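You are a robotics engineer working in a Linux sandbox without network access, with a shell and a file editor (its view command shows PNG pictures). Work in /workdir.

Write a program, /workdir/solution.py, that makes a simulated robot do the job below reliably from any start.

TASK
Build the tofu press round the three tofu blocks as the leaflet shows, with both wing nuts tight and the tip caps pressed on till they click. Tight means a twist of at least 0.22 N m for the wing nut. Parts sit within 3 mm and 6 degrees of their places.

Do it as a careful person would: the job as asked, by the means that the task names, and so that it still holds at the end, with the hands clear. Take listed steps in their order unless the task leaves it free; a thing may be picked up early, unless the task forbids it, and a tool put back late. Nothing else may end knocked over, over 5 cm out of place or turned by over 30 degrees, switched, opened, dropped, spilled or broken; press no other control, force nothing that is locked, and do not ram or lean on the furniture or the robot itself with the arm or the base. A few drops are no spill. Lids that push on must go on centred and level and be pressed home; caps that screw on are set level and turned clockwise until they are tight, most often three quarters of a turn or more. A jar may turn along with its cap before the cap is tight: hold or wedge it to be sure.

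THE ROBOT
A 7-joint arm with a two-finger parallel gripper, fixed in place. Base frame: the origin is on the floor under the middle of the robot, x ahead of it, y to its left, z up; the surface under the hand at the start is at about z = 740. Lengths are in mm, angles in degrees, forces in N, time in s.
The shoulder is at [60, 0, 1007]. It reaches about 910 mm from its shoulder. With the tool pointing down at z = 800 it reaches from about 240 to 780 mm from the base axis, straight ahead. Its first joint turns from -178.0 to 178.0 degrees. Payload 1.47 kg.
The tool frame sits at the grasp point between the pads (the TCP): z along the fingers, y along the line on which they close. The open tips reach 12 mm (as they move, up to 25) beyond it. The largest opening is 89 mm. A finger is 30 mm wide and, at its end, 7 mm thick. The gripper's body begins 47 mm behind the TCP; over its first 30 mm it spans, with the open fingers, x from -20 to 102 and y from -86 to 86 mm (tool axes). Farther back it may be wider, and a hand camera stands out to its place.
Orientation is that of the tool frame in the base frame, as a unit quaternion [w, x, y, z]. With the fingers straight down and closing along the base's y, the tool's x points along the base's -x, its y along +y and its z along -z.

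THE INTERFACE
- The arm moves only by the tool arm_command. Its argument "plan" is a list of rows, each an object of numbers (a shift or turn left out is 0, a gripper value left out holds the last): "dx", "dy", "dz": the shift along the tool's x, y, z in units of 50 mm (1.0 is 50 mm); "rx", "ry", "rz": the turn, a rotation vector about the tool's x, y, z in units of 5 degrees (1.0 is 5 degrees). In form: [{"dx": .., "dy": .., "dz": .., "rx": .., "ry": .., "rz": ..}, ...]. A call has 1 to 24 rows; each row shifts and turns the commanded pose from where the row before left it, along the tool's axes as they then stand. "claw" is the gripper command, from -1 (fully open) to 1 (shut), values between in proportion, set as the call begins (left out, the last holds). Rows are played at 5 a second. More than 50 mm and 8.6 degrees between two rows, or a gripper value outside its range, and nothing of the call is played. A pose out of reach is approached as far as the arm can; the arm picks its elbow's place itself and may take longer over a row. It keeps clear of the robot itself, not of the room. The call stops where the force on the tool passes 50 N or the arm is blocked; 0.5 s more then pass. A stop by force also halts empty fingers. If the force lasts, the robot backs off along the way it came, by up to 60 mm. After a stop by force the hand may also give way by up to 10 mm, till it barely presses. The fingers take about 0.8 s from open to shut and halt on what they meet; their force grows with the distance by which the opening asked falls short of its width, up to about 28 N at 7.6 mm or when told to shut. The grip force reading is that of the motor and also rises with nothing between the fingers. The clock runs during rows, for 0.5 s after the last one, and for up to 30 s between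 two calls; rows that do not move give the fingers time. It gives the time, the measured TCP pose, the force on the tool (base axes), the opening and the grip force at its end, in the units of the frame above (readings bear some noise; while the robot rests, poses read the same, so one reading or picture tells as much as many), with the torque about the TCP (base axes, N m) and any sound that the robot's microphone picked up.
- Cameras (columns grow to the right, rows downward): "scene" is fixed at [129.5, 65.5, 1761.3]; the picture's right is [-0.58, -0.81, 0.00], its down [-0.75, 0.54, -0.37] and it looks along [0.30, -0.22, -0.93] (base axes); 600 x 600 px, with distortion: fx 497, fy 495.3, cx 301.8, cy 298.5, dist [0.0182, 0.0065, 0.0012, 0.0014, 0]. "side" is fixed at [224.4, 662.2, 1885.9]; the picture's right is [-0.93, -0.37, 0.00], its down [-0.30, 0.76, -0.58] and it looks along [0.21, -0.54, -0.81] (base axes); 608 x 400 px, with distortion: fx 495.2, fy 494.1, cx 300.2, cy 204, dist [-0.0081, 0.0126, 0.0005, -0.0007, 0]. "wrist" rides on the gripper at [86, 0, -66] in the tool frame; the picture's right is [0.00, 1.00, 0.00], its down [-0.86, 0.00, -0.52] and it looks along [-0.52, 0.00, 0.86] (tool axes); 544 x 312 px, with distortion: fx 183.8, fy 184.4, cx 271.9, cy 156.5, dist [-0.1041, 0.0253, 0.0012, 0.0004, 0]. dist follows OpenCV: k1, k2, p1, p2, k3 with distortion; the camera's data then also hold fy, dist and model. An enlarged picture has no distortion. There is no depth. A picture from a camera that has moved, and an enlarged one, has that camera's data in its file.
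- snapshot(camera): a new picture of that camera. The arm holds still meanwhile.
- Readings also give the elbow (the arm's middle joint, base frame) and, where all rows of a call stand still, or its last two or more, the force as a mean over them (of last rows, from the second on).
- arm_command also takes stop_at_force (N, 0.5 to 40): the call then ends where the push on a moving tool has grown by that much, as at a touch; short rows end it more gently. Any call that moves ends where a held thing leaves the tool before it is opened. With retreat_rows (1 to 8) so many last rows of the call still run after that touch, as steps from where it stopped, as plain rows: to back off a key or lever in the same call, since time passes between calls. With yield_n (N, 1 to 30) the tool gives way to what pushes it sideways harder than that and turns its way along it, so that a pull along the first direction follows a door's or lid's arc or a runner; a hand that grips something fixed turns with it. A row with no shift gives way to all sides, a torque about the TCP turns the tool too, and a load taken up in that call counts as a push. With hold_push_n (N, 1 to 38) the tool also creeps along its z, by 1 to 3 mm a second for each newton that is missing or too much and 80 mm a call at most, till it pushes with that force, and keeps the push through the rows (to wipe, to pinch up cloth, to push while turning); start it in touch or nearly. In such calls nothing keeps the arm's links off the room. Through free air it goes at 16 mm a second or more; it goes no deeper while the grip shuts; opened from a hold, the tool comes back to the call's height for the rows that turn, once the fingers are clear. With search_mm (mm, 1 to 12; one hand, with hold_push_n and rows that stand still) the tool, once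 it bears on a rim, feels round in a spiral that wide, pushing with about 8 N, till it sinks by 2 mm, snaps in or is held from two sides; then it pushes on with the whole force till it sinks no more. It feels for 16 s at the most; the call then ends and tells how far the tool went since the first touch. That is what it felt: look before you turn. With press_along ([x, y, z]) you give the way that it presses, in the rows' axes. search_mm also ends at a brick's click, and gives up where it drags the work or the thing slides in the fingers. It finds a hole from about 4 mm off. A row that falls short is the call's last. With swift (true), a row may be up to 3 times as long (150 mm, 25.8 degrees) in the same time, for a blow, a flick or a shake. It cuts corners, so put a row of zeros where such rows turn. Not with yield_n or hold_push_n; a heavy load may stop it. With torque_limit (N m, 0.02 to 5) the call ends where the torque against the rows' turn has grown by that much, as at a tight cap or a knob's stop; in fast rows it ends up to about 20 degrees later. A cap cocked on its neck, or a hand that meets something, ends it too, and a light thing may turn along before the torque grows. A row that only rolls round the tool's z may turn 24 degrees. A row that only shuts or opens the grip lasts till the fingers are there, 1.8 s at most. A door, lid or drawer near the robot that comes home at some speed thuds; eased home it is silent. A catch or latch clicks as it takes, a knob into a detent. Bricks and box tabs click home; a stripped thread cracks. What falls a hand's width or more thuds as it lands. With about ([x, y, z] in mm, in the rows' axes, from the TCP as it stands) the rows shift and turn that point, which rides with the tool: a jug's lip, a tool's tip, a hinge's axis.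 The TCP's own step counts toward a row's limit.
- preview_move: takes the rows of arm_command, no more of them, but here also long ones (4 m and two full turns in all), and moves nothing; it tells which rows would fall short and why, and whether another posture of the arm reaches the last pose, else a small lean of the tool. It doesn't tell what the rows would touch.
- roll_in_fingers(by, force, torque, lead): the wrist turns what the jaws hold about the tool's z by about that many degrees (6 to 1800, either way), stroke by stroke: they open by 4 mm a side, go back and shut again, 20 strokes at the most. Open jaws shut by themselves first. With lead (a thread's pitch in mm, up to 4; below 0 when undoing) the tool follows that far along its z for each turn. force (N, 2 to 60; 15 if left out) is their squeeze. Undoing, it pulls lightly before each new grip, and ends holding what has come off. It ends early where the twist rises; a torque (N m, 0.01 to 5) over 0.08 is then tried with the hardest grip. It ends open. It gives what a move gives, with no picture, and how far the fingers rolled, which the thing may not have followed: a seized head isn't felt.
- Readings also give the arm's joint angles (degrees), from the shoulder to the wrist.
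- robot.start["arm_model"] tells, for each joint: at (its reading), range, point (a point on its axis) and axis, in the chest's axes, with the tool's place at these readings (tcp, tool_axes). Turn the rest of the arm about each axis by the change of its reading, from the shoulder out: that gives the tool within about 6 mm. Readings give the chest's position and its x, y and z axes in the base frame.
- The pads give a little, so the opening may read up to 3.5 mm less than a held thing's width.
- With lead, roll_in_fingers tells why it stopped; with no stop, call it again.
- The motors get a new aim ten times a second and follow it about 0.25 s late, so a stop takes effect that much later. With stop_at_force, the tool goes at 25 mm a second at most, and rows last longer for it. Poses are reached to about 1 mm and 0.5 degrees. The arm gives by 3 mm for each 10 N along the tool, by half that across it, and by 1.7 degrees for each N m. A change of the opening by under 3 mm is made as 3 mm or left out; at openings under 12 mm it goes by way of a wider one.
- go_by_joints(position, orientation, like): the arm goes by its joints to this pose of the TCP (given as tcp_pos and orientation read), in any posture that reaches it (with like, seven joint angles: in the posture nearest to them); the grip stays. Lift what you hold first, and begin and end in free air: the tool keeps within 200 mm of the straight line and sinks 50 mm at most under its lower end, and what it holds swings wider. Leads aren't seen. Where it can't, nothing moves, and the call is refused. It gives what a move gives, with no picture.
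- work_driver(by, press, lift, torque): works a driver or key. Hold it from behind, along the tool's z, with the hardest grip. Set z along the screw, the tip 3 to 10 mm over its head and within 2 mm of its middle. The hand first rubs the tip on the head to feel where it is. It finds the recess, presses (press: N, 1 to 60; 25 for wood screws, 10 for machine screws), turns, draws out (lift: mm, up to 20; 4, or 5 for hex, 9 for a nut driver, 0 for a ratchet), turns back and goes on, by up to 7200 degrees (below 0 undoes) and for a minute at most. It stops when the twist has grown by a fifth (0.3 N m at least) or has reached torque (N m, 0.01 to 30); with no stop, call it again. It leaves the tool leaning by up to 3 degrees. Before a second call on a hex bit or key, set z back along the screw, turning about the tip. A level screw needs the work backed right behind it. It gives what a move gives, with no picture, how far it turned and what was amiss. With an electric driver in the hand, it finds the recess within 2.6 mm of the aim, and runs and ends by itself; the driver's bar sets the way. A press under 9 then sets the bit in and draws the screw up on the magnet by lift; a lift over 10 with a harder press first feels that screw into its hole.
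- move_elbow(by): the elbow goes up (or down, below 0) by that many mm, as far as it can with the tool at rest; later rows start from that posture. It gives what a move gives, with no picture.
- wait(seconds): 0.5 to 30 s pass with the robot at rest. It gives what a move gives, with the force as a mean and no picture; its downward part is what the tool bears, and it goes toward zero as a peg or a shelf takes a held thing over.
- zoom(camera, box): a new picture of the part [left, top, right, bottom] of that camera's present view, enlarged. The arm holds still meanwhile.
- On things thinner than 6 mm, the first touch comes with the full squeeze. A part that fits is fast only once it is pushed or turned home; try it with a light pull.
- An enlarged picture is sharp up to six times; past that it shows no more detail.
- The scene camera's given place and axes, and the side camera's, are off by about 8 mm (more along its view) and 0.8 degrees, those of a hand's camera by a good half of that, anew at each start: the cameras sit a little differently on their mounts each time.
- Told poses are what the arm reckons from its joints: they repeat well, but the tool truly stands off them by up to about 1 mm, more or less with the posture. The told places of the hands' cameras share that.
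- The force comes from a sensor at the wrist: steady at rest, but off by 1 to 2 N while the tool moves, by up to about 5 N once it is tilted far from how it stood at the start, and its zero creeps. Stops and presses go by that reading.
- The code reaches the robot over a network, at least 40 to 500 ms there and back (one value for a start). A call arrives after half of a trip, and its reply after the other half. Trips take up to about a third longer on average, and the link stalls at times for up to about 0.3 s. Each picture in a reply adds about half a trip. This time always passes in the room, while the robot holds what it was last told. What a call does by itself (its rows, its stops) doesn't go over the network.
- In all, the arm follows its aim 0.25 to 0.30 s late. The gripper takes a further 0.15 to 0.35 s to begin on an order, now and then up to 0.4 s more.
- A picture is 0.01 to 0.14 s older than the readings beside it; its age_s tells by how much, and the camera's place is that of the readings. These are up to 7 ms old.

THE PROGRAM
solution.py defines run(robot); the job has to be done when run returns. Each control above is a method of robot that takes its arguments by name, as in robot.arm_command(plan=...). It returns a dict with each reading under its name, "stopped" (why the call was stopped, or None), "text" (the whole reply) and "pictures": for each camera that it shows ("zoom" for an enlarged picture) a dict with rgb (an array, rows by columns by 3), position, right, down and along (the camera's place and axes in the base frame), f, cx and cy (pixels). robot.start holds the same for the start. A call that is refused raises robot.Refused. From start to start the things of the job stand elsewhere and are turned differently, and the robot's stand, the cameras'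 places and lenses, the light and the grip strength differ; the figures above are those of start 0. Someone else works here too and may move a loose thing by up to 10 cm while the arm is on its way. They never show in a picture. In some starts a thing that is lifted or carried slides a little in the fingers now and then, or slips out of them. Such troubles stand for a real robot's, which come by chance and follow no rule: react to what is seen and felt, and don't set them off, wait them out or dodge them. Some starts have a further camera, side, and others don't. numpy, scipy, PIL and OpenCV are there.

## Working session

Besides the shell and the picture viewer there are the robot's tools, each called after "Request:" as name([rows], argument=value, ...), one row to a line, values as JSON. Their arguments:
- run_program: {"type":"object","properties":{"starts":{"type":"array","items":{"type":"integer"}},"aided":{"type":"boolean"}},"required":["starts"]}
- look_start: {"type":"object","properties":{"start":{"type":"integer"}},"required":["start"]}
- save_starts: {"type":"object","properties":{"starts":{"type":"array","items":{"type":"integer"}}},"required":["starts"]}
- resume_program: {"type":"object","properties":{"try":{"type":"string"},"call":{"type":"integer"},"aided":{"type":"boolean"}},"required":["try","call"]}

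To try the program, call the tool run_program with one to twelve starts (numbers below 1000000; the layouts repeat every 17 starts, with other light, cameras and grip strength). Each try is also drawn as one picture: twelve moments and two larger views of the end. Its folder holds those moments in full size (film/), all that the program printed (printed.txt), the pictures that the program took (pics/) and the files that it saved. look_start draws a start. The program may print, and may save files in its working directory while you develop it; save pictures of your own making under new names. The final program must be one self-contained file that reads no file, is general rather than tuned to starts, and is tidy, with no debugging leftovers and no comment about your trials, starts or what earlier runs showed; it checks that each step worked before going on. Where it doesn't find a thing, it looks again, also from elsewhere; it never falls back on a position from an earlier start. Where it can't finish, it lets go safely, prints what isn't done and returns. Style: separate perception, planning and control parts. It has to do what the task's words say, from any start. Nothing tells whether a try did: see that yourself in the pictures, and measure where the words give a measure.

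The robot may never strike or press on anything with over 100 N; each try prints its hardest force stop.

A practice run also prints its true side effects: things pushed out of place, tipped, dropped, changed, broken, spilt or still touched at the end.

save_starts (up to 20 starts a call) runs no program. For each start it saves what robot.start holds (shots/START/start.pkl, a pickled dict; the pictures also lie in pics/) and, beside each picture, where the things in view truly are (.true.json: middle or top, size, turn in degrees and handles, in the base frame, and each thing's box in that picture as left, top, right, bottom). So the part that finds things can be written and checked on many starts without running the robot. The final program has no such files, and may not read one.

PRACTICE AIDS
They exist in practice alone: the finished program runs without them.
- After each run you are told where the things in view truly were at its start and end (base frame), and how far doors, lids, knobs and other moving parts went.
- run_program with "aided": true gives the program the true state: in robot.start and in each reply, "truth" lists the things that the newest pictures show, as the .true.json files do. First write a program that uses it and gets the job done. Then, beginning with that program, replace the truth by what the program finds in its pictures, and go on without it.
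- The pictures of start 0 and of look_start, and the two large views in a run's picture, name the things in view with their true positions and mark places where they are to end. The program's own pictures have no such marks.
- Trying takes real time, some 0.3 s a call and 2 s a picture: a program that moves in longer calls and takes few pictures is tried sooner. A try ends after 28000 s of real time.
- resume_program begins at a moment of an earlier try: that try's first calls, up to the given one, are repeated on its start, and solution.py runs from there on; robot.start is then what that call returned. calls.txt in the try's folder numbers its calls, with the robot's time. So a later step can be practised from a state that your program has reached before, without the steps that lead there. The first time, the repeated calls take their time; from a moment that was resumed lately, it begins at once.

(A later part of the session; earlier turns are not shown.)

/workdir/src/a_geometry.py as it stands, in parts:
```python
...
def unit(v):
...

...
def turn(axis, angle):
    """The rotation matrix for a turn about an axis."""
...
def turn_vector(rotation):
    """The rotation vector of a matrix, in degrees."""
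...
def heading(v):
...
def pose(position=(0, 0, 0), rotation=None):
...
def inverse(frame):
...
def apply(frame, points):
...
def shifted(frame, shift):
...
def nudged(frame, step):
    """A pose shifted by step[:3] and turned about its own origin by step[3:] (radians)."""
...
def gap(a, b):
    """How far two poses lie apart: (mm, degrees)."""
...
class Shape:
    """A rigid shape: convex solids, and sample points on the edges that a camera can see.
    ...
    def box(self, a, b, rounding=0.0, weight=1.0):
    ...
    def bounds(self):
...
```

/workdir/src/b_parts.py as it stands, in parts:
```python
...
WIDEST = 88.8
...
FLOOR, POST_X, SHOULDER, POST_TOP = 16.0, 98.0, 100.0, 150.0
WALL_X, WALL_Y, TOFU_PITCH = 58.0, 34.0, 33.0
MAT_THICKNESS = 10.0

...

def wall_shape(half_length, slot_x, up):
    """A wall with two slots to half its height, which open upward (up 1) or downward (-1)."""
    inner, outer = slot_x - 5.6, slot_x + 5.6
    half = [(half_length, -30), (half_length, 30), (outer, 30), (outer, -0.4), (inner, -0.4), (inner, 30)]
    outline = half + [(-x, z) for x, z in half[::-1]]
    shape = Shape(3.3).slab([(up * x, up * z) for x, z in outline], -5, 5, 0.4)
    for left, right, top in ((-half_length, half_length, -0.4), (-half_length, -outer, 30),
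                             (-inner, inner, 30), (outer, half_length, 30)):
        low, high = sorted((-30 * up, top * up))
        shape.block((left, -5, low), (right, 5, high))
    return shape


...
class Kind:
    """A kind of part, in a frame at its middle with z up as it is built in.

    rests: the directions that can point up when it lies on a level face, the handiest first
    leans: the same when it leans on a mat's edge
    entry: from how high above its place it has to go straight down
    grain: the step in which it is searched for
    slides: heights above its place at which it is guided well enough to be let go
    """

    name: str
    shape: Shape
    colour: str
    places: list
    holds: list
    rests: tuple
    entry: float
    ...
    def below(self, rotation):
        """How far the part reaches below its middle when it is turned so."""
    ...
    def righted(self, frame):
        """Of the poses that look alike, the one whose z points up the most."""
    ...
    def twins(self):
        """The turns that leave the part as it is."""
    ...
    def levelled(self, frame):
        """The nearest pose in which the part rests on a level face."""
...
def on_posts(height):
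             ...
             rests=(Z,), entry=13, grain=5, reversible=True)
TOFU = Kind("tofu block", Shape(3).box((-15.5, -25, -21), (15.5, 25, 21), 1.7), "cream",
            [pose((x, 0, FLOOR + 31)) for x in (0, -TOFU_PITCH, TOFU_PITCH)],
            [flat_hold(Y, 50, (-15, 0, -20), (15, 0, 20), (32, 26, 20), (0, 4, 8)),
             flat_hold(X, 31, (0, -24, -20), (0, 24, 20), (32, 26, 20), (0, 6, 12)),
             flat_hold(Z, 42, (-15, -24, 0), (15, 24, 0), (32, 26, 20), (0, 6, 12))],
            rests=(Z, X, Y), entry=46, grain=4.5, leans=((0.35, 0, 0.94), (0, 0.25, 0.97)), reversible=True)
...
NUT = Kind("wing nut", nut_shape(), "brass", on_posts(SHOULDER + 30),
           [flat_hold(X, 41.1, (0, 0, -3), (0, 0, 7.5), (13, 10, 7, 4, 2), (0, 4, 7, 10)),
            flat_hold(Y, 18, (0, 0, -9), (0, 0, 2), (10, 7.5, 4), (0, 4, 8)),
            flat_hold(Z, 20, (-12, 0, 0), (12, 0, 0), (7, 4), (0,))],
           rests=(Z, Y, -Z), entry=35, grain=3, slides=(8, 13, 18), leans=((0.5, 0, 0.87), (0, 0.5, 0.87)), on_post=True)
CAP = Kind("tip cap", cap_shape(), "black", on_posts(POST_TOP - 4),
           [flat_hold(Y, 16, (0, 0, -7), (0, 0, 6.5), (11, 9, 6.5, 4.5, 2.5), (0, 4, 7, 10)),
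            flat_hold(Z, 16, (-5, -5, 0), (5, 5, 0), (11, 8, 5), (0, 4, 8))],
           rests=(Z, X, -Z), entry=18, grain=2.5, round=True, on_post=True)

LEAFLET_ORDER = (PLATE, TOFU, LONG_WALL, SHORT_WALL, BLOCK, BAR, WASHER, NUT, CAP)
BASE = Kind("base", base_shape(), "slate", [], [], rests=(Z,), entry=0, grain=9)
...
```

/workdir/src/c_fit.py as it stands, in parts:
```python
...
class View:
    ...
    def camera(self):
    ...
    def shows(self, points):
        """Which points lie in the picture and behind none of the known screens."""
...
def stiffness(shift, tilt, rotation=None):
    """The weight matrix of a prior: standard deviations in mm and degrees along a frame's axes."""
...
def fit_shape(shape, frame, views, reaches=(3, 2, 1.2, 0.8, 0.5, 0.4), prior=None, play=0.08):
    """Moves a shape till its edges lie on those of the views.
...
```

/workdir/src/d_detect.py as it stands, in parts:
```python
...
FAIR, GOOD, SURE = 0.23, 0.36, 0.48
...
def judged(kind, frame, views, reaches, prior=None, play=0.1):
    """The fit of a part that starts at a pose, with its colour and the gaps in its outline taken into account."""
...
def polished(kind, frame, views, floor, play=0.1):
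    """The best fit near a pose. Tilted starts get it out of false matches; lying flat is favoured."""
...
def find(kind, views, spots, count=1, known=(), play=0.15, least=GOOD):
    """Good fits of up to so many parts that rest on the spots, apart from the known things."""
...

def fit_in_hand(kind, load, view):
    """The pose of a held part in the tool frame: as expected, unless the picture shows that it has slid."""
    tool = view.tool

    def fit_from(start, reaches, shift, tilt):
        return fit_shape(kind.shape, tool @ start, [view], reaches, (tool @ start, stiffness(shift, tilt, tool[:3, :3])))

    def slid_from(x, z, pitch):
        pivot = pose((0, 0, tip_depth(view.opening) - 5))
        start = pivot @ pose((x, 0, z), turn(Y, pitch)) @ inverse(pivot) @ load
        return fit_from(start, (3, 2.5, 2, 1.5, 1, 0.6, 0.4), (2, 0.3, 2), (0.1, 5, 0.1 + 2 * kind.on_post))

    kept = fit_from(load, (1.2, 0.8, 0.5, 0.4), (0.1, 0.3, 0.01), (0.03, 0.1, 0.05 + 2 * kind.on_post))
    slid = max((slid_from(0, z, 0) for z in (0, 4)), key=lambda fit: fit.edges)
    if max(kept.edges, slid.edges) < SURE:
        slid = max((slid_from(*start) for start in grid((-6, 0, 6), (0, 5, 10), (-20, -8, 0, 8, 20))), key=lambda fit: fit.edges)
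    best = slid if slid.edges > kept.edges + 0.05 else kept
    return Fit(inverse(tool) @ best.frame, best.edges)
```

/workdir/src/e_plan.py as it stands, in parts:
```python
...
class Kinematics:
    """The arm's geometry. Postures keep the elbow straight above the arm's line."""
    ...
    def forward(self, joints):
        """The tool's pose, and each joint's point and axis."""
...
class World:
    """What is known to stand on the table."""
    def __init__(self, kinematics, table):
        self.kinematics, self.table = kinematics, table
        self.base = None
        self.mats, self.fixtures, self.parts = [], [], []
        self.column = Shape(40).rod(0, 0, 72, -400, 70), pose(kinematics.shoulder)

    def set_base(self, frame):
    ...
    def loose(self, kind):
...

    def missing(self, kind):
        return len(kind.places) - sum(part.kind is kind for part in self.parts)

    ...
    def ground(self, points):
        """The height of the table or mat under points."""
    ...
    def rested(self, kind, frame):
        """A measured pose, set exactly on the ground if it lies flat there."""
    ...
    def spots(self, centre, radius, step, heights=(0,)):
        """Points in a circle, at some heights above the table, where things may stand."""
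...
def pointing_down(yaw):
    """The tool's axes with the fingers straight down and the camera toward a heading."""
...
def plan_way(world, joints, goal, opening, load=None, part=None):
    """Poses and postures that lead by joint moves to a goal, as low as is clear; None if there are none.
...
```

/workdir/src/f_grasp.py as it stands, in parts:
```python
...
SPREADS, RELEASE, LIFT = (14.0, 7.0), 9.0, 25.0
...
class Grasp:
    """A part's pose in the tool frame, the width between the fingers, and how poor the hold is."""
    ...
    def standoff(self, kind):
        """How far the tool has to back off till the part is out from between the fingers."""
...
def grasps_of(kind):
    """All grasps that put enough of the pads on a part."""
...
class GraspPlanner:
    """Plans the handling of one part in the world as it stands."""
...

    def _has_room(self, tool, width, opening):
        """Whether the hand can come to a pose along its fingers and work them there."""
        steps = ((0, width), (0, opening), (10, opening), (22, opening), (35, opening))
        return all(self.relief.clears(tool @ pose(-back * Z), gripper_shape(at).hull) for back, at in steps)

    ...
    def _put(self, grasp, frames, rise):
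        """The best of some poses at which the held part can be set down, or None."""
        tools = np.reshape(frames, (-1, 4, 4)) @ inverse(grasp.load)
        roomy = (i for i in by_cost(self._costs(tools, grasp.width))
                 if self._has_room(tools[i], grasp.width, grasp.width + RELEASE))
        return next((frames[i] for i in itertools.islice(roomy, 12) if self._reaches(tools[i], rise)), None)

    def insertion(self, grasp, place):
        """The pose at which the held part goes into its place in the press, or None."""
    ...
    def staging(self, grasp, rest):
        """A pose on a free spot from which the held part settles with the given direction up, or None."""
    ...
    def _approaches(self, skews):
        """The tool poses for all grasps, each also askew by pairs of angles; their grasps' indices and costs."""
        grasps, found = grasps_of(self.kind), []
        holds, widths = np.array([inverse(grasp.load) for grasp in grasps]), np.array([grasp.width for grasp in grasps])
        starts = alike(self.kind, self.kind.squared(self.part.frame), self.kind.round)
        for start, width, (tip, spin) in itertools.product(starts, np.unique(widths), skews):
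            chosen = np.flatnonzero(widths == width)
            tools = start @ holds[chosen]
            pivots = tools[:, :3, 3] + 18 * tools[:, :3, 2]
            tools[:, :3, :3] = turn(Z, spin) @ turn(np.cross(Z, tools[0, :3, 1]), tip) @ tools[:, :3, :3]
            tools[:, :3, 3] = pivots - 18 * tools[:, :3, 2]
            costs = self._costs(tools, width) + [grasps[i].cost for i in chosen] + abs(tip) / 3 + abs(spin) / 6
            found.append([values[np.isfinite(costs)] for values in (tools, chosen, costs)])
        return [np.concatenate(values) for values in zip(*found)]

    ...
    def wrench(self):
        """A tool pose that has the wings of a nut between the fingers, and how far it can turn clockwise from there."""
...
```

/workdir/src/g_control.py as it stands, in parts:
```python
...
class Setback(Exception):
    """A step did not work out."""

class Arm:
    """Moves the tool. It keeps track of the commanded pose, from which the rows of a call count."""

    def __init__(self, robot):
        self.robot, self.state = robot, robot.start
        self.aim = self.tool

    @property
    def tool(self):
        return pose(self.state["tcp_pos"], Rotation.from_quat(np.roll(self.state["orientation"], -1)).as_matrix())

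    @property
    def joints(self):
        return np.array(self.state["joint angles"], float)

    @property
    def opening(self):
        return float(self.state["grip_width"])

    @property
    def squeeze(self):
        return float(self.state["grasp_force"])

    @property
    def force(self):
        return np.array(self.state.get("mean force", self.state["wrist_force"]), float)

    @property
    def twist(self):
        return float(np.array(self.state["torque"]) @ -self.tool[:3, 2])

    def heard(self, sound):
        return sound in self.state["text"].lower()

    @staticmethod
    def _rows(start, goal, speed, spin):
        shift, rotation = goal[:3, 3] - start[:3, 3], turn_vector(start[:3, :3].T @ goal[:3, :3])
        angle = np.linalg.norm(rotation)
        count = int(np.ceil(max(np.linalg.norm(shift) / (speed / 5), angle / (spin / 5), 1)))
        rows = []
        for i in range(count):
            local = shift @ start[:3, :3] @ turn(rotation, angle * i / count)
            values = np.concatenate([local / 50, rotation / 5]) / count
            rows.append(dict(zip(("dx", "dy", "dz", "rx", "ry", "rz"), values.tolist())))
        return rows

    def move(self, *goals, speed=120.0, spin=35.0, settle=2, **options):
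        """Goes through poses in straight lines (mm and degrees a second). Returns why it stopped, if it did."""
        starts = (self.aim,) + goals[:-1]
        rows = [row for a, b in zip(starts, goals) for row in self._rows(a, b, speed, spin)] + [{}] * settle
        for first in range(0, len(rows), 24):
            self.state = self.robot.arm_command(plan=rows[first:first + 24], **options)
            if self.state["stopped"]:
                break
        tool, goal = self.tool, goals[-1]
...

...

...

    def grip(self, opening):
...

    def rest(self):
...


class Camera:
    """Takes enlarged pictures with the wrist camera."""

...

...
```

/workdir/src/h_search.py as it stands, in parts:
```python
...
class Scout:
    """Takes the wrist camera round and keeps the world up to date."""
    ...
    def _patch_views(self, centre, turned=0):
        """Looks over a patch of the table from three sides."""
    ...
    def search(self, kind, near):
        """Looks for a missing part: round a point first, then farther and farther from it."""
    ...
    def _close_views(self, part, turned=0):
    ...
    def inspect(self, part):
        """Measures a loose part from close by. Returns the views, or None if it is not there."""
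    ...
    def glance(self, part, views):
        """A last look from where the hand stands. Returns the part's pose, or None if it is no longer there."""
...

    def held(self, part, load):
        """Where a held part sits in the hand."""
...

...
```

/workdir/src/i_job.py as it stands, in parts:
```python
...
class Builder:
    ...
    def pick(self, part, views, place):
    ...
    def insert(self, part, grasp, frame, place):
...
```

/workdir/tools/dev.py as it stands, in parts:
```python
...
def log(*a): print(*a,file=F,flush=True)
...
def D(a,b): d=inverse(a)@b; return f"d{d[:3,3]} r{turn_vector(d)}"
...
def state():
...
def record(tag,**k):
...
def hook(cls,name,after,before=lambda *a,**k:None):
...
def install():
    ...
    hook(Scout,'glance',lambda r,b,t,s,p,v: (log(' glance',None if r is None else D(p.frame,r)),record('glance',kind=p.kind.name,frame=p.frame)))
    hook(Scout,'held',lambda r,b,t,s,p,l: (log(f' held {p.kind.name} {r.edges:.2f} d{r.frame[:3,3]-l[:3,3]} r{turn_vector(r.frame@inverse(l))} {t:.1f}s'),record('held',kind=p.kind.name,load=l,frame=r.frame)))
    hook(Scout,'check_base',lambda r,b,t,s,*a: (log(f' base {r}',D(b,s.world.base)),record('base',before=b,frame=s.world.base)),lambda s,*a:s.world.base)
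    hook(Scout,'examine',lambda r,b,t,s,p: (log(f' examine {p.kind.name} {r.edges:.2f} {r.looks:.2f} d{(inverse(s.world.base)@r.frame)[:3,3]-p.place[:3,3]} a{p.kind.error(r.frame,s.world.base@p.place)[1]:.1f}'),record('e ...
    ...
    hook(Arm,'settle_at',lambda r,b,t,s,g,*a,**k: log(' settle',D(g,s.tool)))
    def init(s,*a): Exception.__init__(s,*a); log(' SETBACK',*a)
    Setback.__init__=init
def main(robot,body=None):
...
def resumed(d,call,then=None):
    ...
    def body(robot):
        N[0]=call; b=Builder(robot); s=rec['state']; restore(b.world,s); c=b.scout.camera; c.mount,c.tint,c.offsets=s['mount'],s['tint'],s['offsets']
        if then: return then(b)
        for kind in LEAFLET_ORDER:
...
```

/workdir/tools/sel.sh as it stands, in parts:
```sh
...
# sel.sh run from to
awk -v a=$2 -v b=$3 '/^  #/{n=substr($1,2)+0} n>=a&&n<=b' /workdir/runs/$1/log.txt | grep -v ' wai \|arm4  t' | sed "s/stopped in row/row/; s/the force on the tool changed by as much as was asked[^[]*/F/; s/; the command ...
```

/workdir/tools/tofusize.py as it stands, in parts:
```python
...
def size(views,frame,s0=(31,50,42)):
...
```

```bash
cd /workdir
cat > solution.py <<'E'
import sys; sys.path.insert(0,'/workdir/tools')
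import dev, tofusize
from dev import *
def then(b):
    a=b.arm; TOFU.holds=TOFU.holds[:1]; grasps_of.cache_clear()
    parts=sorted(b.world.loose(TOFU),key=lambda p:-abs(p.frame[2,2]))
    def test(part,steps):
        def close_on(part,width):
            out=[]
            for d in steps:
                a.grip(width-d); a.rest(); a.rest(); out.append((d,round(width-a.opening,1),a.squeeze))
            f=[]; t=a.aim; f0=a.force[2]
            for dz in (1.5,3,4.5):
                a.state=a.robot.arm_command(plan=[{'dz':0.01}]*3+[{}]*3); f.append(round(a.force[2]-f0,1))
            a.aim=a.tool
            print(out,'slip',f); a.grip(width+12); a.move(a.aim@pose(-60*Z)); raise Setback('x')
        b.close_on=close_on
        views=b.scout._close_views(part)
        part.frame=b.world.rested(TOFU,polished(TOFU,part.frame,views,b.world.table).frame)
        b.scout.glance=lambda p,v:p.frame
        try: b.pick(part,views,TOFU.places[0])
        except Setback as e: print(e,tofusize.size(b.scout._close_views(part),part.frame))
    test(parts[0],(-0.2,3)); test(parts[0],(0.8,4)); test(parts[1],(-0.2,3,6.2,9.4)); test(parts[2],(50,))
def run(robot): dev.main(robot,dev.resumed('015_start22',125,then))
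E
```

```text
(no output)
```

Request:
resume_program(try="015_start22", call=125)

```text
start 22: the program ran to its end; ended at 413 s after 121 calls; force stops 0; side effects: none; picture: runs/017_start22/film.png
truly, at the start (base frame, mm): tofu press base middle [533.0, -25.0, 815.0], turned 127.0 degrees; drain plate middle [488.0, -255.0, 755.0], turned -90.0 degrees; tofu block middle [607.0, -230.0, 771.0], turned -179.0 degrees; tofu block middle [624.0, -318.0, 769.0], turned 129.0 degrees; tofu block middle [506.0, -372.0, 771.0], turned -43.0 degrees; long wall middle [538.0, 309.0, 780.0], turned -95.0 degrees; short wall middle [419.0, 320.0, 780.0], turned -95.0 degrees; long wall middle [598.0, 303.0, 780.0], turned -95.0 degrees; short wall middle [479.0, 314.0, 780.0], turned -95.0 degrees; press block middle [411.0, -412.0, 766.0], turned -56.0 degrees; cross bar middle [359.0, 326.0, 764.0], turned -95.0 degrees; nylon washer middle [368.0, -213.0, 754.0], turned 143.0 degrees; nylon washer middle [289.0, -326.0, 751.0], turned -114.0 degrees; wing nut middle [316.0, -234.0, 760.0], turned -40.0 degrees; tip cap middle [430.0, -247.0, 758.0], turned 85.0 degrees; wing nut middle [391.0, -289.0, 760.0], turned -10.0 degrees
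truly, at the end (base frame, mm): tofu press base middle [533.0, -25.0, 815.0], turned 127.0 degrees; drain plate middle [533.0, -24.0, 761.0], turned -53.0 degrees; tofu block middle [608.0, -230.0, 771.0], turned -179.0 degrees; tofu block middle [627.0, -318.0, 767.0], turned 128.0 degrees; tofu block middle [506.0, -372.0, 771.0], turned -44.0 degrees; long wall middle [538.0, 309.0, 780.0], turned -95.0 degrees; short wall middle [419.0, 320.0, 780.0], turned -95.0 degrees; long wall middle [598.0, 303.0, 780.0], turned -95.0 degrees; short wall middle [479.0, 314.0, 780.0], turned -95.0 degrees; press block middle [411.0, -412.0, 766.0], turned -56.0 degrees; cross bar middle [359.0, 326.0, 764.0], turned -95.0 degrees; nylon washer middle [368.0, -213.0, 754.0], turned 143.0 degrees; nylon washer middle [289.0, -326.0, 751.0], turned -114.0 degrees; wing nut middle [316.0, -234.0, 760.0], turned -40.0 degrees; tip cap middle [430.0, -247.0, 758.0], turned 85.0 degrees; wing nut middle [391.0, -289.0, 760.0], turned -10.0 degrees
[(-0.2, -0.4, 0.1), (3, 2.8, 1.5)] slip [np.float64(1.7), np.float64(1.2), np.float64(1.4)]
x (array([31. , 50. , 41.5]), 0.56)
[(0.8, 0.7, 0.8), (4, 4.2, 2.5)] slip [np.float64(2.0), np.float64(2.2), np.float64(2.0)]
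x (array([31.  , 50.  , 40.75]), 0.56)
[(-0.2, 0.0, 0.1), (3, 3.1, 1.9), (6.2, 5.6, 4.1), (9.4, 7.7, 6.8)] slip [np.float64(1.6), np.float64(4.9), np.float64(5.7)]
x (array([31.  , 50.  , 41.75]), 0.63)
[(50, 30.4, 27.9)] slip [np.float64(1.9), np.float64(3.4), np.float64(5.9)]
x (array([31.  , 43.75, 44.75]), 0.24)
real 203 cpu 5 calls 246
```

```bash
cd /workdir
awk '/== wing/{f++} f==1' runs/015_start28/log.txt | grep "torque_limit" | sed "s/'//g; s/{[^}]*}//; s/stopped in row//; s/  */ /g" | cut -c1-90; grep -h "^ base" runs/015_start28/log.txt | cut -c1-60 | head -24; grep -h "held nylon\|held wing\|held tip" runs/015_start28/log.txt | cut -c1-80
```

```text
 #880 arm10 t1101 [397.5,-44.7,897.8] F[0.15,0.22,0.22] T0.0 w41.1 g26.9 
 #884 arm18 t1112 [397.6,-44.3,897.5] F[0.26,3.1,-0.08] T0.02 w41.1 g27.0 
 #888 arm18 t1123 [397.6,-44.6,897.1] F[0.62,0.24,-0.49] T-0.03 w41.1 g26.6 
 #892 arm18 t1133 [397.5,-44.4,897.4] F[0.08,0.48,0.06] T0.0 w41.1 g26.5 
 #896 arm18 t1144 [397.5,-44.2,897.1] F[0.74,0.43,-0.73] T-0.02 w41.1 g26.6 
 #900 arm18 t1155 [397.4,-44.9,897.4] F[-0.12,0.4,-0.14] T-0.04 w41.1 g26.6 
 #904 arm18 t1167 [397.5,-45.0,897.3] F[0.61,0.11,-0.71] T-0.01 w41.1 g26.6 
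 #908 arm18 t1178 [397.6,-44.5,896.9] F[0.83,0.23,-0.59] T-0.04 w41.1 g26.9 
 #912 arm18 t1189 [397.5,-44.2,897.5] F[0.55,2.78,-0.13] T0.03 w41.1 g26.2 
 #916 arm18 t1200 [397.6,-44.0,897.5] F[0.77,3.33,0.0] T0.03 w41.1 g26.3 
 #920 arm18 t1210 [397.7,-45.0,897.3] F[0.37,0.31,-0.23] T-0.04 w41.1 g26.9 
 #924 arm18 t1222 [397.8,-44.5,897.3] F[0.82,0.52,-0.12] T-0.03 w41.1 g26.6 
 #928 arm18 t1231 [397.6,-44.7,897.4] F[-0.5,0.9,-0.1] T-0.17 w41.1 g26.9 STOP 10: the tor
 #929 arm23 t1232 [397.6,-44.6,897.4] F[-0.4,0.6,0.0] T-0.2 w41.1 g26.6 STOP 3: the torque
 base True d[-0.83 -0.18  0.  ] r[ 0.    0.   -0.16]
 base True d[0.83 0.39 0.  ] r[0.   0.   0.11]
 base True d[-0.31 -0.32  0.  ] r[0.   0.   0.06]
 base True d[0.3  0.19 0.  ] r[0.   0.   0.01]
 base True d[ 0.09 -0.13  0.  ] r[ 0.    0.   -0.08]
 base True d[-0.59 -0.5   0.  ] r[0.   0.   0.04]
 base True d[ 0.39 -0.1   0.  ] r[0.   0.   0.04]
 base True d[0.22 0.58 0.  ] r[ 0.    0.   -0.08]
 base True d[-0.   -0.09  0.  ] r[0.   0.   0.03]
 base True d[-0.08  0.04  0.  ] r[0.   0.   0.02]
 base True d[ 0.05 -0.02  0.  ] r[ 0.  0. -0.]
 base True d[0.25 0.38 0.  ] r[0.   0.   0.01]
 base True d[-0.35 -0.27  0.  ] r[ 0.    0.   -0.01]
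 base True d[0.01 0.07 0.  ] r[ 0.    0.   -0.02]
 base True d[-0.21 -0.6   0.  ] r[0.   0.   0.09]
 base True d[0.15 0.43 0.  ] r[ 0.    0.   -0.03]
 base True d[-0.28 -0.42  0.  ] r[0.   0.   0.01]
 base True d[0.35 0.53 0.  ] r[ 0.    0.   -0.21]
 base True d[ 0.29 -0.12  0.  ] r[0.   0.   0.11]
 held nylon washer 0.62 d[-0.2  -0.07 -0.  ] r[-0.   -0.02  0.8 ] 0.0s
 held nylon washer 0.64 d[-0.05 -0.   -0.  ] r[ 0.   -0.04  0.46] 0.0s
 held nylon washer 0.67 d[-0.84  0.03  0.69] r[-0.01 -3.25 -0.58] 0.0s
 held nylon washer 0.62 d[ 0.01 -0.    0.  ] r[-0.   -0.01 -0.5 ] 0.0s
 held nylon washer 0.65 d[-0.01 -0.02  0.  ] r[-0.   -0.01 -0.52] 0.0s
 held nylon washer 0.63 d[-0.01  0.   -0.  ] r[-0.   -0.03 -0.54] 0.0s
 held nylon washer 0.63 d[-0.06 -0.06 -0.  ] r[ 0.   -0.04  0.  ] 0.0s
 held nylon washer 0.64 d[-0.41 -0.05 -2.27] r[ 0.   -1.54  0.01] 0.0s
 held wing nut 0.72 d[-0.08 -0.09 -0.  ] r[ 0.   -0.   -0.59] 0.0s
 held wing nut 0.67 d[-0.01 -0.03 -0.  ] r[ 0.    0.02 -0.3 ] 0.0s
 held wing nut 0.69 d[-0.28 -0.05 -0.  ] r[-0.   -0.01  0.05] 0.0s
 held wing nut 0.71 d[-0.07  0.02 -0.  ] r[0.   0.01 0.19] 0.0s
 held tip cap 0.49 d[-0.15  0.02 -0.  ] r[ 0.   -0.01 -0.31] 0.0s
 held tip cap 0.66 d[-0.01  0.02  0.  ] r[ 0.   -0.01 -0.32] 0.0s
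 held tip cap 0.47 d[-0.04 -0.05 -0.  ] r[ 0.   -0.   -0.32] 0.3s
 held tip cap 0.60 d[-0.01 -0.03  0.  ] r[-0.   -0.01 -0.15] 0.0s
```

```bash
cd /workdir && cp -r src /tmp/src_ctx3 && python - <<'E'
import re
def sub(f,a,b,n=1):
    s=open('src/'+f).read(); assert a in s,(f,a); open('src/'+f,'w').write(s.replace(a,b,n))
# ---- parts
sub('b_parts.py','''def wall_shape(''','''def tofu_shape(size):
    return Shape(3).box(-size / 2, size / 2, 1.7)


def wall_shape(''')
sub('b_parts.py','MAT_THICKNESS = 10.0','TOFU_SIZE, THREAD_PITCH, MAT_THICKNESS = np.array([31.0, 50.0, 42.0]), 1.25, 10.0')
sub('b_parts.py','Shape(3).box((-15.5, -25, -21), (15.5, 25, 21), 1.7), "cream",','tofu_shape(TOFU_SIZE), "cream",')
sub('b_parts.py','on_posts(POST_TOP - 4)','on_posts(POST_TOP - 0.5)')
sub('b_parts.py','entry=18, grain=2.5, round=True','entry=14, grain=2.5, slides=(1,), round=True')
sub('b_parts.py','''    slides: heights above its place at which it is guided well enough to be let go
''','''    slides: heights above its place at which it may be let go; it slides down to the first by itself
''')
# ---- in hand
sub('d_detect.py','''def fit_in_hand(kind, load, view):
    """The pose of a held part in the tool frame: as expected, unless the picture shows that it has slid."""
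    tool = view.tool
''','''def fit_in_hand(kind, load, view, proof):
    """The pose of a held part in the tool frame: as expected, unless another pose fits better by so much."""
    tool, shape = view.tool, kind.shape
    if kind is TOFU:
        shape = tofu_shape(np.where(np.abs(load[1, :3]) > 0.9, view.opening + 0.5, TOFU_SIZE))
''')
sub('d_detect.py','return fit_shape(kind.shape, tool @ start, [view]','return fit_shape(shape, tool @ start, [view]')
sub('d_detect.py','kept.edges + 0.05 else','kept.edges + proof else')
# ---- planner
sub('e_plan.py','''        self.mats, self.fixtures, self.parts = [], [], []
''','''        self.mats, self.fixtures, self.parts = [], [], []
        self.grasps_tried = []
''')
sub('e_plan.py','''    def missing(self, kind):''','''    def over_base(self, frame):
        return bool((np.abs(apply(inverse(self.base), frame[:3, 3])[:2]) < BASE.shape.bounds[1, :2]).all())

    def missing(self, kind):''')
sub('f_grasp.py','''            found.append([values[np.isfinite''','''            for tried in self.world.grasps_tried:
                askew = 2 - tools[:, :3, 2] @ tried[:3, 2] - np.abs(tools[:, :3, 1] @ tried[:3, 1])
                costs += 1.5 * np.exp(-((tools[:, :3, 3] - tried[:3, 3]) ** 2).sum(1) / 150 - askew / 0.05)
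            found.append([values[np.isfinite''')
sub('f_grasp.py','''    def _has_room(self''','''    def has_room(self''')
s=open('src/f_grasp.py').read().replace('self._has_room','self.has_room'); open('src/f_grasp.py','w').write(s)
# ---- control
s=open('src/g_control.py').read()
a=s.index('class Arm:'); b=s.index('class Camera:')
s=s[:a]+'''class Arm:
    """Moves the tool. It keeps an estimate of the commanded pose (aim), from which the rows of a call count."""

    def __init__(self, robot):
        self.robot, self.state = robot, robot.start
        self.aim, self.readings, self.sounds = self.tool, 1, ""

    @property
    def tool(self):
        return pose(self.state["tcp_pos"], Rotation.from_quat(np.roll(self.state["orientation"], -1)).as_matrix())

    @property
    def joints(self):
        return np.array(self.state["joint angles"], float)

    @property
    def opening(self):
        return float(self.state["grip_width"])

    @property
    def squeeze(self):
        return float(self.state["grasp_force"])

    @property
    def force(self):
        return np.array(self.state.get("mean force", self.state["wrist_force"]), float)

    @property
    def twist(self):
        """The torque against a clockwise turn of the fingers."""
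        return float(np.array(self.state["torque"]) @ -self.tool[:3, 2])

    @property
    def clicked(self):
        return "snap" in self.sounds or "click" in self.sounds

    def _note(self, state):
        self.state = state
        self.sounds += str(state.get("heard") or "")

    @staticmethod
    def _rows(start, goal, speed, spin):
        shift, rotation = goal[:3, 3] - start[:3, 3], turn_vector(start[:3, :3].T @ goal[:3, :3])
        angle = np.linalg.norm(rotation)
        count = int(np.ceil(max(np.linalg.norm(shift) / (speed / 5), angle / (spin / 5), 1)))
        rows = []
        for i in range(count):
            local = shift @ start[:3, :3] @ turn(rotation, angle * i / count)
            values = np.concatenate([local / 50, rotation / 5]) / count
            rows.append(dict(zip(("dx", "dy", "dz", "rx", "ry", "rz"), values.tolist())))
        return rows

    def move(self, *goals, speed=120.0, spin=35.0, settle=2, **limits):
        """Goes through poses in straight lines (mm and degrees a second). Returns why it stopped, if it did."""
        starts = (self.aim,) + goals[:-1]
        rows = [row for a, b in zip(starts, goals) for row in self._rows(a, b, speed, spin)] + [{}] * settle
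        for first in range(0, len(rows), 24):
            self._note(self.robot.arm_command(plan=rows[first:first + 24], **limits))
            if self.state["stopped"]:
                self.aim, self.readings = self.tool, 1
                return self.state["stopped"]
        tool, self.aim = self.tool, goals[-1]
        if np.linalg.norm(self.force) < 3 and gap(starts[-1], self.aim)[0] > 1.5:
            self.readings += 1
            error = np.concatenate([tool[:3, 3] - self.aim[:3, 3], np.radians(turn_vector(tool @ inverse(self.aim)))])
            self.aim = nudged(self.aim, error / (min(self.readings, 3) if np.linalg.norm(error[:3]) < 1.2 else 1.1))
        return None

    def approach(self, goal, touch):
        """Goes to a pose, slowly at the end, unless it touches something with that force. Returns whether it did."""
        last = shifted(goal, 6 * unit(self.aim[:3, 3] - goal[:3, 3]))
        return bool(self.move(last, speed=25, settle=0, stop_at_force=touch) or self.move(goal, speed=8, stop_at_force=touch))

    def settle_at(self, goal, points):
        """Brings some points of the tool frame exactly to a pose. The joints stick over short ways, so it takes a run-up."""
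        for attempt in range(3):
            self.move(shifted(goal, turn(Z, 120 * attempt) @ [2, 0, 3]), goal, speed=40)
            if np.abs(apply(goal - self.tool, points)[:, :2]).max() < 0.35:
                return

    def travel(self, world, goal, part=None, load=None):
        """Goes to a pose by a clear way; the load is the pose in the tool frame of a part that is carried."""
        way = plan_way(world, self.joints, goal, self.opening, load, part)
        if way is None:
            raise Setback("there is no clear way")
        for tool, joints in way:
            orientation = np.roll(Rotation.from_matrix(tool[:3, :3]).as_quat(), 1)
            try:
                self._note(self.robot.go_by_joints(position=tool[:3, 3].tolist(), orientation=orientation.tolist(),
                                                   like=joints.tolist()))
                self.aim, self.readings = self.tool, 1
            except self.robot.Refused:
                between = [world.kinematics.forward(posture)[0] for posture in np.linspace(self.joints, joints, 9)[1:-1]]
                self.move(*between, tool)
            if self.state["stopped"] or gap(self.tool, tool)[0] > 10:
                raise Setback(self.state["stopped"] or "the arm fell short")

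    def grip(self, opening):
        claw = float(np.clip(1 - 2 * opening / WIDEST, -1, 1))
        self._note(self.robot.arm_command(plan=[{}], claw=claw))
        if self.state["stopped"]:
            self.aim, self.readings = self.tool, 1
            self.rest()

    def rest(self):
        self._note(self.robot.wait(seconds=0.5))


'''+s[b:]
open('src/g_control.py','w').write(s)
# ---- scout
s=open('src/h_search.py').read()
a=s.index('    def held(')
s=s[:a]+'''    def held(self, part, load, proof):
        """Where a held part sits in the hand."""
        view = self.camera.view(apply(self.arm.tool @ load, part.kind.shape.corners * (1 + 12 / part.kind.radius)),
                                1 + 2 * (part.kind.radius > 50))
        return fit_in_hand(part.kind, load, view, proof)

    def check_base(self, part, load):
        """The base's pose as seen from where the hand stands with a part, or None if it is no longer there."""
        world = self.world
        view = self.camera.view(apply(world.base, BASE.shape.skin), 4)
        view.screens += [(other.kind.shape, other.frame) for other in world.parts if other.place is not None]
        view.screens += [(part.kind.shape, view.tool @ load)]
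        fit = fit_shape(BASE.shape, world.base, [view], (2.5, 1.5, 1, 0.6, 0.4),
                        (world.base, stiffness((1, 1, 0.01), (0.002, 0.002, 0.3))))
        if view.shows(apply(world.base, BASE.shape.skin)).mean() < 0.1:
            return world.base
        return self._on_table(fit.frame) if fit.edges > FAIR else None

    def _on_table(self, base):
        return pose((*base[:2, 3], self.world.base[2, 3]), turn(Z, heading(base[:3, 0])))

    def find_base_again(self):
        world = self.world
        for turned in (0, 45):
            views = self._patch_views(world.base[:3, 3], turned)
            for fit in find(BASE, views, world.spots(world.base[:3, 3], 150, BASE.grain), least=FAIR / 2):
                frame = min((fit.frame @ twin for twin in BASE.twins()), key=lambda frame: gap(frame, world.base)[1])
                return world.set_base(self._on_table(frame))
        raise Setback("the base of the press was not found")

    def examine(self, part):
        """Measures a part that has been put in its place or above it."""
        kind, views = part.kind, self._close_views(part)
        seat = pose((self.world.base @ part.place)[:3, 3], part.frame[:3, :3])
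        starts = [shifted(seat, height * Z) @ pose(rotation=turn(Z, angle))
                  for height in np.arange(0, max(kind.slides) + 9, 3) for angle in ((0, -20, 20) if kind is NUT else (0,))]
        if not views:
            raise Setback(f"the {kind.name} can't be looked at")
        return max((judged(kind, start, views, (2, 1.5, 1, 0.6, 0.4), (start, stiffness(0.5, (0.5, 0.5, 5)))) for start in starts),
                   key=lambda fit: fit.edges)
'''
open('src/h_search.py','w').write(s)
E
cat > src/i_hands.py <<'E'
from h_search import *  # BUILD-DROP

# ======================================================================================
# The job: handling one part
# ======================================================================================


class Fitter:
    """Takes, carries, fits and fastens one part at a time."""

    TIGHT = 0.28
    SOFT_GRIP, SOFT_STEP = 2.6, 3.1

    def __init__(self, arm, world, scout):
        self.arm, self.world, self.scout = arm, world, scout
        self.part = self.grasp = self.closed_at = None

    def _close(self, kind, width):
        """Shuts the fingers on a part; on tofu in short steps, which leave no dent. Returns whether they hold it."""
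        arm = self.arm
        if kind is not TOFU:
            arm.grip(0)
            return width - 4.5 < arm.opening < width + 3
        for opening in np.arange(width + 0.3 - 3 * self.SOFT_STEP, arm.opening - 3.5, self.SOFT_STEP)[:6][::-1]:
            arm.grip(opening)
            if opening < width:
                arm.rest()
                if arm.squeeze > self.SOFT_GRIP:
                    break
        return self.holds_something() and arm.opening < width

    def holds_something(self):
        return self.arm.squeeze > 1.2 and self.arm.opening > 2.5

    def _check_hold(self):
        if not self.holds_something() or abs(self.arm.opening - self.closed_at) > 3:
            raise Setback(f"the {self.part.kind.name} has slipped")

    def _regard(self, proof=0.15):
        """Looks at how the held part sits in the fingers."""
        self.arm.rest()
        self._check_hold()
        fit = self.scout.held(self.part, self.grasp.load, proof)
        if fit.edges > FAIR:
            self.grasp = Grasp(fit.frame, self.grasp.width)
        self.part.frame = self.arm.tool @ self.grasp.load

    def _carry(self, frame):
        self.arm.travel(self.world, frame @ inverse(self.grasp.load), self.part, self.grasp.load)
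        self._regard()

    def lift(self):
        """Raises the held part straight up, out of the press if it is in there."""
        arm, kind = self.arm, self.part.kind
        frame, rise = arm.tool @ self.grasp.load, LIFT
        if self.world.over_base(frame):
            rise = max(10, (self.world.base @ kind.places[0])[2, 3] + kind.entry + 4 - frame[2, 3])
        goal = shifted(arm.aim, rise * Z)
        if arm.move(goal, speed=50):
            arm.move(goal, speed=25, stop_at_force=15)

    def pick(self, part, views, plan):
        arm = self.arm
        tool, grasp, opening = plan
        before = tool @ pose(-grasp.standoff(part.kind) * Z)
        arm.grip(opening)
        arm.travel(self.world, before)
        arm.rest()
        frame = self.scout.glance(part, views)
        self.world.grasps_tried.append(tool)
        if frame is None:
            raise Setback(f"the {part.kind.name} has moved")
        tool, part.frame = shifted(tool, frame[:3, 3] - part.frame[:3, 3]), frame
        arm.approach(tool, 4)
        if gap(arm.tool, tool)[0] > 2.5 or not self._close(part.kind, grasp.width):
            arm.grip(opening)
            arm.move(before)
            raise Setback(f"the fingers missed the {part.kind.name}")
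        self.part, self.closed_at = part, arm.opening
        self.grasp = Grasp(shifted(grasp.load, (inverse(arm.tool) @ tool)[:3, 3] * [1, 0, 1]), grasp.width)
        self.lift()
        self._regard()

    def let_go(self):
        arm, part, grasp = self.arm, self.part, self.grasp
        part.frame, self.part = arm.tool @ grasp.load, None
        arm.grip(max(grasp.width, arm.opening) + RELEASE - 1)
        arm.move(arm.aim @ pose(-max(grasp.standoff(part.kind), 35) * Z), speed=60)

    def set_down(self):
        """Puts the held part on a free spot, as near to upright as the hand can."""
        part, kind, planner = self.part, self.part.kind, GraspPlanner(self.world, self.part, margin=0)
        frames = (planner.staging(self.grasp, rest) for rest in kind.rests)
        frame = next((frame for frame in frames if frame is not None), None)
        if frame is None:
            raise Setback(f"there is no room to set down the {kind.name}")
        tool = frame @ inverse(self.grasp.load)
        self.arm.travel(self.world, shifted(tool, LIFT * Z), part, self.grasp.load)
        self.arm.approach(tool, 2.5)
        self.let_go()
        level = kind.levelled(part.frame)
        level[2, 3] = self.world.ground(level[:3, 3]) + kind.below(level)
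        part.frame = kind.righted(level)

    def _feel_in(self, tool, height, tries):
        """Lowers the held part to a tool pose; where it stands on a rim, it tries again along a spiral.

        Returns how far above that pose it ends.
        """
        arm, centre, count = self.arm, tool, 0
        touch = 2 if self.part.kind is TOFU else 3
        for _ in range(tries):
            goal = shifted(centre, turn(Z, 137.5 * count) @ X * 0.45 * np.sqrt(count))
            if count:
                arm.move(shifted(arm.aim, 3 * Z), shifted(goal, (height + 3) * Z), speed=20)
            arm.move(goal, speed=7, stop_at_force=touch)
            before, height = height, arm.tool[2, 3] - tool[2, 3]
            if height < 1.8 or not self.holds_something():
                break
            centre, count = (goal, 1) if height < before - 3 else (centre, count + 1)
        return height

    def insert(self, frame, place):
        """Puts the held part into the press, at a pose in or above its place, and lets it go."""
        arm, world, part, kind = self.arm, self.world, self.part, self.part.kind
        seat, planner = inverse(world.base) @ frame, GraspPlanner(world, part, margin=-1)
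        height = kind.entry + 2 - (seat[2, 3] - place[2, 3])
        self._carry(shifted(frame, height * Z))
        for tries in (4, 9, 14):
            base = self.scout.check_base(part, self.grasp.load)
            if base is None:
                self.lift()
                self.set_down()
                self.scout.find_base_again()
                raise Setback("the base has moved")
            if gap(base, world.base)[0] > 1.5 or gap(base, world.base)[1] > 0.7:
                world.set_base(base)
            tool = base @ seat @ inverse(self.grasp.load)
            if not planner.has_room(tool, self.grasp.width, self.grasp.width + RELEASE):
                raise Setback(f"the {kind.name} has slid in the fingers")
            if tries == 4:
                arm.settle_at(shifted(tool, height * Z), apply(self.grasp.load, kind.shape.corners))
            else:
                arm.move(shifted(tool, height * Z), speed=20)
            height = self._feel_in(tool, height, tries)
            if height < 1.8 or not self.holds_something():
                self.let_go()
                part.place, part.frame = place, base @ pose(place[:3, 3], seat[:3, :3])
                return
            height += 4
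            arm.move(shifted(arm.aim, 4 * Z), speed=20)
            self._regard(proof=0.4 / tries)
        raise Setback(f"the {kind.name} does not go in")

    def tighten(self, part):
        """Runs a wing nut down in half turns. Returns whether it has taken the full twist."""
        arm, world, width = self.arm, self.world, NUT.holds[0].width
        plan = GraspPlanner(world, part).wrench()
        if plan is None:
            raise Setback("the hand has no room to turn the wing nut")
        tool, stroke = plan
        end, proud = tool @ pose(rotation=turn(Z, stroke)), max(part.frame[2, 3] - (world.base @ part.place)[2, 3], 0)
        load, sunk, tight = inverse(tool) @ part.frame, 0.0, False

        def at(short):
            return end @ pose(min(sunk - THREAD_PITCH * short / 360, proud) * Z, turn(Z, -short))

        arm.grip(width + 10)
        arm.travel(world, shifted(tool, 30 * Z))
        for _ in range(0 if arm.approach(tool, 4) else 20):
            idle = arm.twist
            if not self._close(NUT, width):
                break
            sunk += THREAD_PITCH * stroke / 360
            if arm.move(at(stroke / 2), at(0), spin=60 if sunk < proud - 1.5 else 30, torque_limit=0.12):
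                tight = self._twist_home(idle)
                break
            arm.grip(width + 10)
            arm.move(*[at(0) @ pose(rotation=turn(Z, -angle)) for angle in (90, 180)], spin=115)
            stroke = 180
        part.frame = arm.tool @ load
        arm.grip(width + 10)
        arm.move(shifted(arm.aim, 40 * Z))
        return tight

    def _twist_home(self, idle):
        """Turns on in small steps till the twist, read at rest, is that of a tight nut."""
        for _ in range(30):
            if self.arm.twist - idle >= self.TIGHT:
                return True
            self.arm.move(self.arm.aim @ pose(rotation=turn(Z, 2)), spin=10)
        return False

    def press(self, part, most):
        """Pushes a part down with the shut fingers, harder and harder, till it clicks or the force is the most allowed."""
        arm = self.arm
        tool = GraspPlanner(self.world, part).push()
        if tool is None:
            raise Setback(f"the hand has no room to press on the {part.kind.name}")
        arm.grip(0)
        arm.travel(self.world, shifted(tool, 15 * Z))
        arm.rest()
        idle, proud = arm.force, part.frame[2, 3] - (self.world.base @ part.place)[2, 3]
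        arm.move(shifted(tool, -(proud + 3) * Z), speed=7, stop_at_force=3)
        for _ in range(30):
            push = arm.force - idle
            if arm.clicked or push[2] > most or arm.tool[2, 3] < tool[2, 3] - proud - 8:
                break
            arm.move(shifted(arm.aim, 0.1 * push * [1, 1, 0] - 1.2 * Z), speed=7)
        arm.move(shifted(arm.aim, 15 * Z), shifted(tool, 30 * Z), speed=40)
E
git mv 2>/dev/null; rm src/i_job.py; mv src/explore.py tools/explore.py; cat > src/j_job.py <<'E'
from i_hands import *  # BUILD-DROP

# ======================================================================================
# The job: the steps of the leaflet
# ======================================================================================


class Builder:
    """Builds one part after another into the press, and checks each before it goes on."""

    TABLE_HEIGHT = 740.0
    ATTEMPTS = 12
    NEAR_ENOUGH = (2.2, 4.0)

    def __init__(self, robot):
        self.arm = Arm(robot)
        self.world = World(Kinematics(robot.start), self.TABLE_HEIGHT)
        self.scout = Scout(self.arm, self.world)
        self.fitter = Fitter(self.arm, self.world, self.scout)
        self.lost_at = None

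    def survey(self):
        """Looks round, first where the scene camera points."""
        scene = self.arm.robot.start["pictures"]["scene"]
        eye, along = np.array(scene["position"]), np.array(scene["along"])
        self.scout.survey(heading(self.world.kinematics.outward(eye + along * (self.TABLE_HEIGHT - eye[2]) / along[2])))
        self.lost_at = self.world.base[:3, 3]

    def _lose(self, part):
        self.world.parts.remove(part)
        self.lost_at = part.frame[:3, 3]

    def _put_in(self, kind, place):
        """Takes a loose part and puts it in its place, or else sets it down so that it can be taken better."""
        world, fitter = self.world, self.fitter
        if world.missing(kind):
            self.scout.search(kind, self.lost_at)
        part = min(world.loose(kind), key=lambda part: (not world.over_base(part.frame), gap(part.frame, world.column[1])[0]))
        views = self.scout.inspect(part)
        if not views:
            self._lose(part)
            raise Setback(f"the {kind.name} has moved")
        plan = GraspPlanner(world, part).pick(place)
        if plan is None:
            raise Setback(f"the {kind.name} is out of the hand's reach")
        fitter.pick(part, views, plan)
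        frame = GraspPlanner(world, part, margin=0).insertion(fitter.grasp, place)
        if frame is None:
            fitter.set_down()
            raise Setback(f"the {kind.name} needs another grip")
        self.arm.sounds = ""
        fitter.insert(frame, place)
        return part

    def _sits(self, part, height):
        """Whether a part is seen at its place, or by the given height above it."""
        fit = self.scout.examine(part)
        if fit.score < FAIR:
            self._lose(part)
            raise Setback(f"the {part.kind.name} is not in its place")
        part.frame = fit.frame
        error = part.kind.error(fit.frame, shifted(self.world.base @ part.place, height * Z))
        return bool(np.less(error, self.NEAR_ENOUGH).all())

    def _make_fast(self, part):
        """Turns or presses a part home if it needs that. Returns whether it is home."""
        if part.kind is NUT:
            self._sits(part, 0)
            return any(self.fitter.tighten(part) & self._sits(part, 0) for _ in range(3))
        if part.kind is CAP and not self.arm.clicked and self._sits(part, CAP.slides[0]):
            self.fitter.press(part, 42)
        if self._sits(part, 0):
            return part.kind is not CAP or self.arm.clicked
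        offset = apply(inverse(self.world.base @ part.place), part.frame[:3, 3])
        if part.kind is TOFU or part.kind.on_post or np.linalg.norm(offset[:2]) > 1.5:
            return False
        self.fitter.press(part, 6)
        return self._sits(part, 0)

    def free_hand(self):
        """Sets down what the fingers still hold, or notes that it has fallen."""
        fitter, part = self.fitter, self.fitter.part
        if part is None:
            return
        fitter.lift()
        if fitter.holds_something():
            try:
                return fitter.set_down()
            except Setback:
                self.arm.move(shifted(self.arm.aim, (self.world.table - self.arm.aim[2, 3]) * Z), speed=15, stop_at_force=2.5)
                return fitter.let_go()
        fitter.part = None
        self._lose(part)

    def build_in(self, kind, place):
        trouble = None
        for _ in range(self.ATTEMPTS):
            part = None
            try:
                part = self._put_in(kind, place)
                if self._make_fast(part):
                    return
                raise Setback(f"the {kind.name} is not home")
            except Setback as setback:
                trouble = setback
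                if part:
                    part.place = None
                self.free_hand()
        raise trouble

    def withdraw(self):
        """Takes the open hand up and away from the press."""
        arm, world = self.arm, self.world
        outward = world.kinematics.outward(arm.tool[:3, 3])
        position = np.append((world.kinematics.shoulder + 400 * outward)[:2], world.table + 330)
        try:
            arm.travel(world, pose(position, pointing_down(heading(outward))))
        except Setback:
            arm.move(shifted(arm.aim, 80 * Z), speed=25, stop_at_force=10)
        arm.grip(WIDEST)


def run(robot):
    builder = Builder(robot)
    steps = [(kind, place) for kind in LEAFLET_ORDER for place in kind.places]
    try:
        builder.survey()
        while steps:
            builder.build_in(*steps[0])
            steps.pop(0)
        print("The press is built: both wing nuts are tight and both caps have clicked on.")
    except (Setback, robot.Refused) as trouble:
        print(f"Stopped: {trouble}. Not built in: {', '.join(kind.name for kind, _ in steps)}.")
        builder.free_hand()
    builder.withdraw()
E
cat > tools/build.py <<'E'
import glob,re,sys
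out=''
for f in sorted(glob.glob('/workdir/src/[a-z]_*.py')):
    s=''.join(l for l in open(f) if 'BUILD-DROP' not in l)
    out+=('\n\n' if out else '')+s.strip('\n')+'\n'
open(sys.argv[1] if len(sys.argv)>1 else '/workdir/solution.py','w').write(out); compile(out,'s','exec'); print(out.count('\n'),'lines')
E
cat > tools/devsol.py <<'E'
import sys; sys.path.insert(0,'/workdir/tools')
import dev
def run(robot): dev.main(robot)
E
python - <<'E'
s=open('/workdir/tools/dev.py').read()
s=s.replace('i_job','j_job').replace("lambda r,b,t,s,p,l: (log(f' held","lambda r,b,t,s,p,l,*a: (log(f' held")
s=s.replace("""(log(f' base {r}',D(b,s.world.base)),record('base',before=b,frame=s.world.base))""","""(log(' base',r is not None and D(b,r)),record('base',before=b,frame=r))""")
s=s.replace("""    def init(s,*a)""","""    hook(Fitter,'_feel_in',lambda r,b,t,s,tool,*a: log(f' feel {s.part.kind.name} h{r:.1f} calls {N[0]-b} at',apply(inverse(s.world.base)@s.arm.tool,s.grasp.load[:3,3]),'aim',apply(inverse(s.world.base)@tool,s.grasp.load[:3,3])),lambda *a:N[0])
    hook(Fitter,'tighten',lambda r,*a: log(' tight',r))
    def init(s,*a)""")
s=s.replace("        if then: return then(b)","        b.lost_at=b.world.base[:3,3]\n        if then: return then(b)")
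open('/workdir/tools/dev.py','w').write(s)
E
grep -l i_job tools/*.py; python tools/build.py /tmp/sol.py && python -c "
import sys; sys.path.insert(0,'/workdir/tools'); import dev; dev.install()"; python -m pyflakes /tmp/sol.py; cp tools/devsol.py solution.py; df -h /workdir | tail -1; du -sh runs; free -m | head -2
```

```text
2121 lines
/dev/vda        252G  2.7G   79G   4% /
942M	runs
               total        used        free      shared  buff/cache   available
Mem:            3984         357        3583          13         267        3626
python3.13: No module named pyflakes
```

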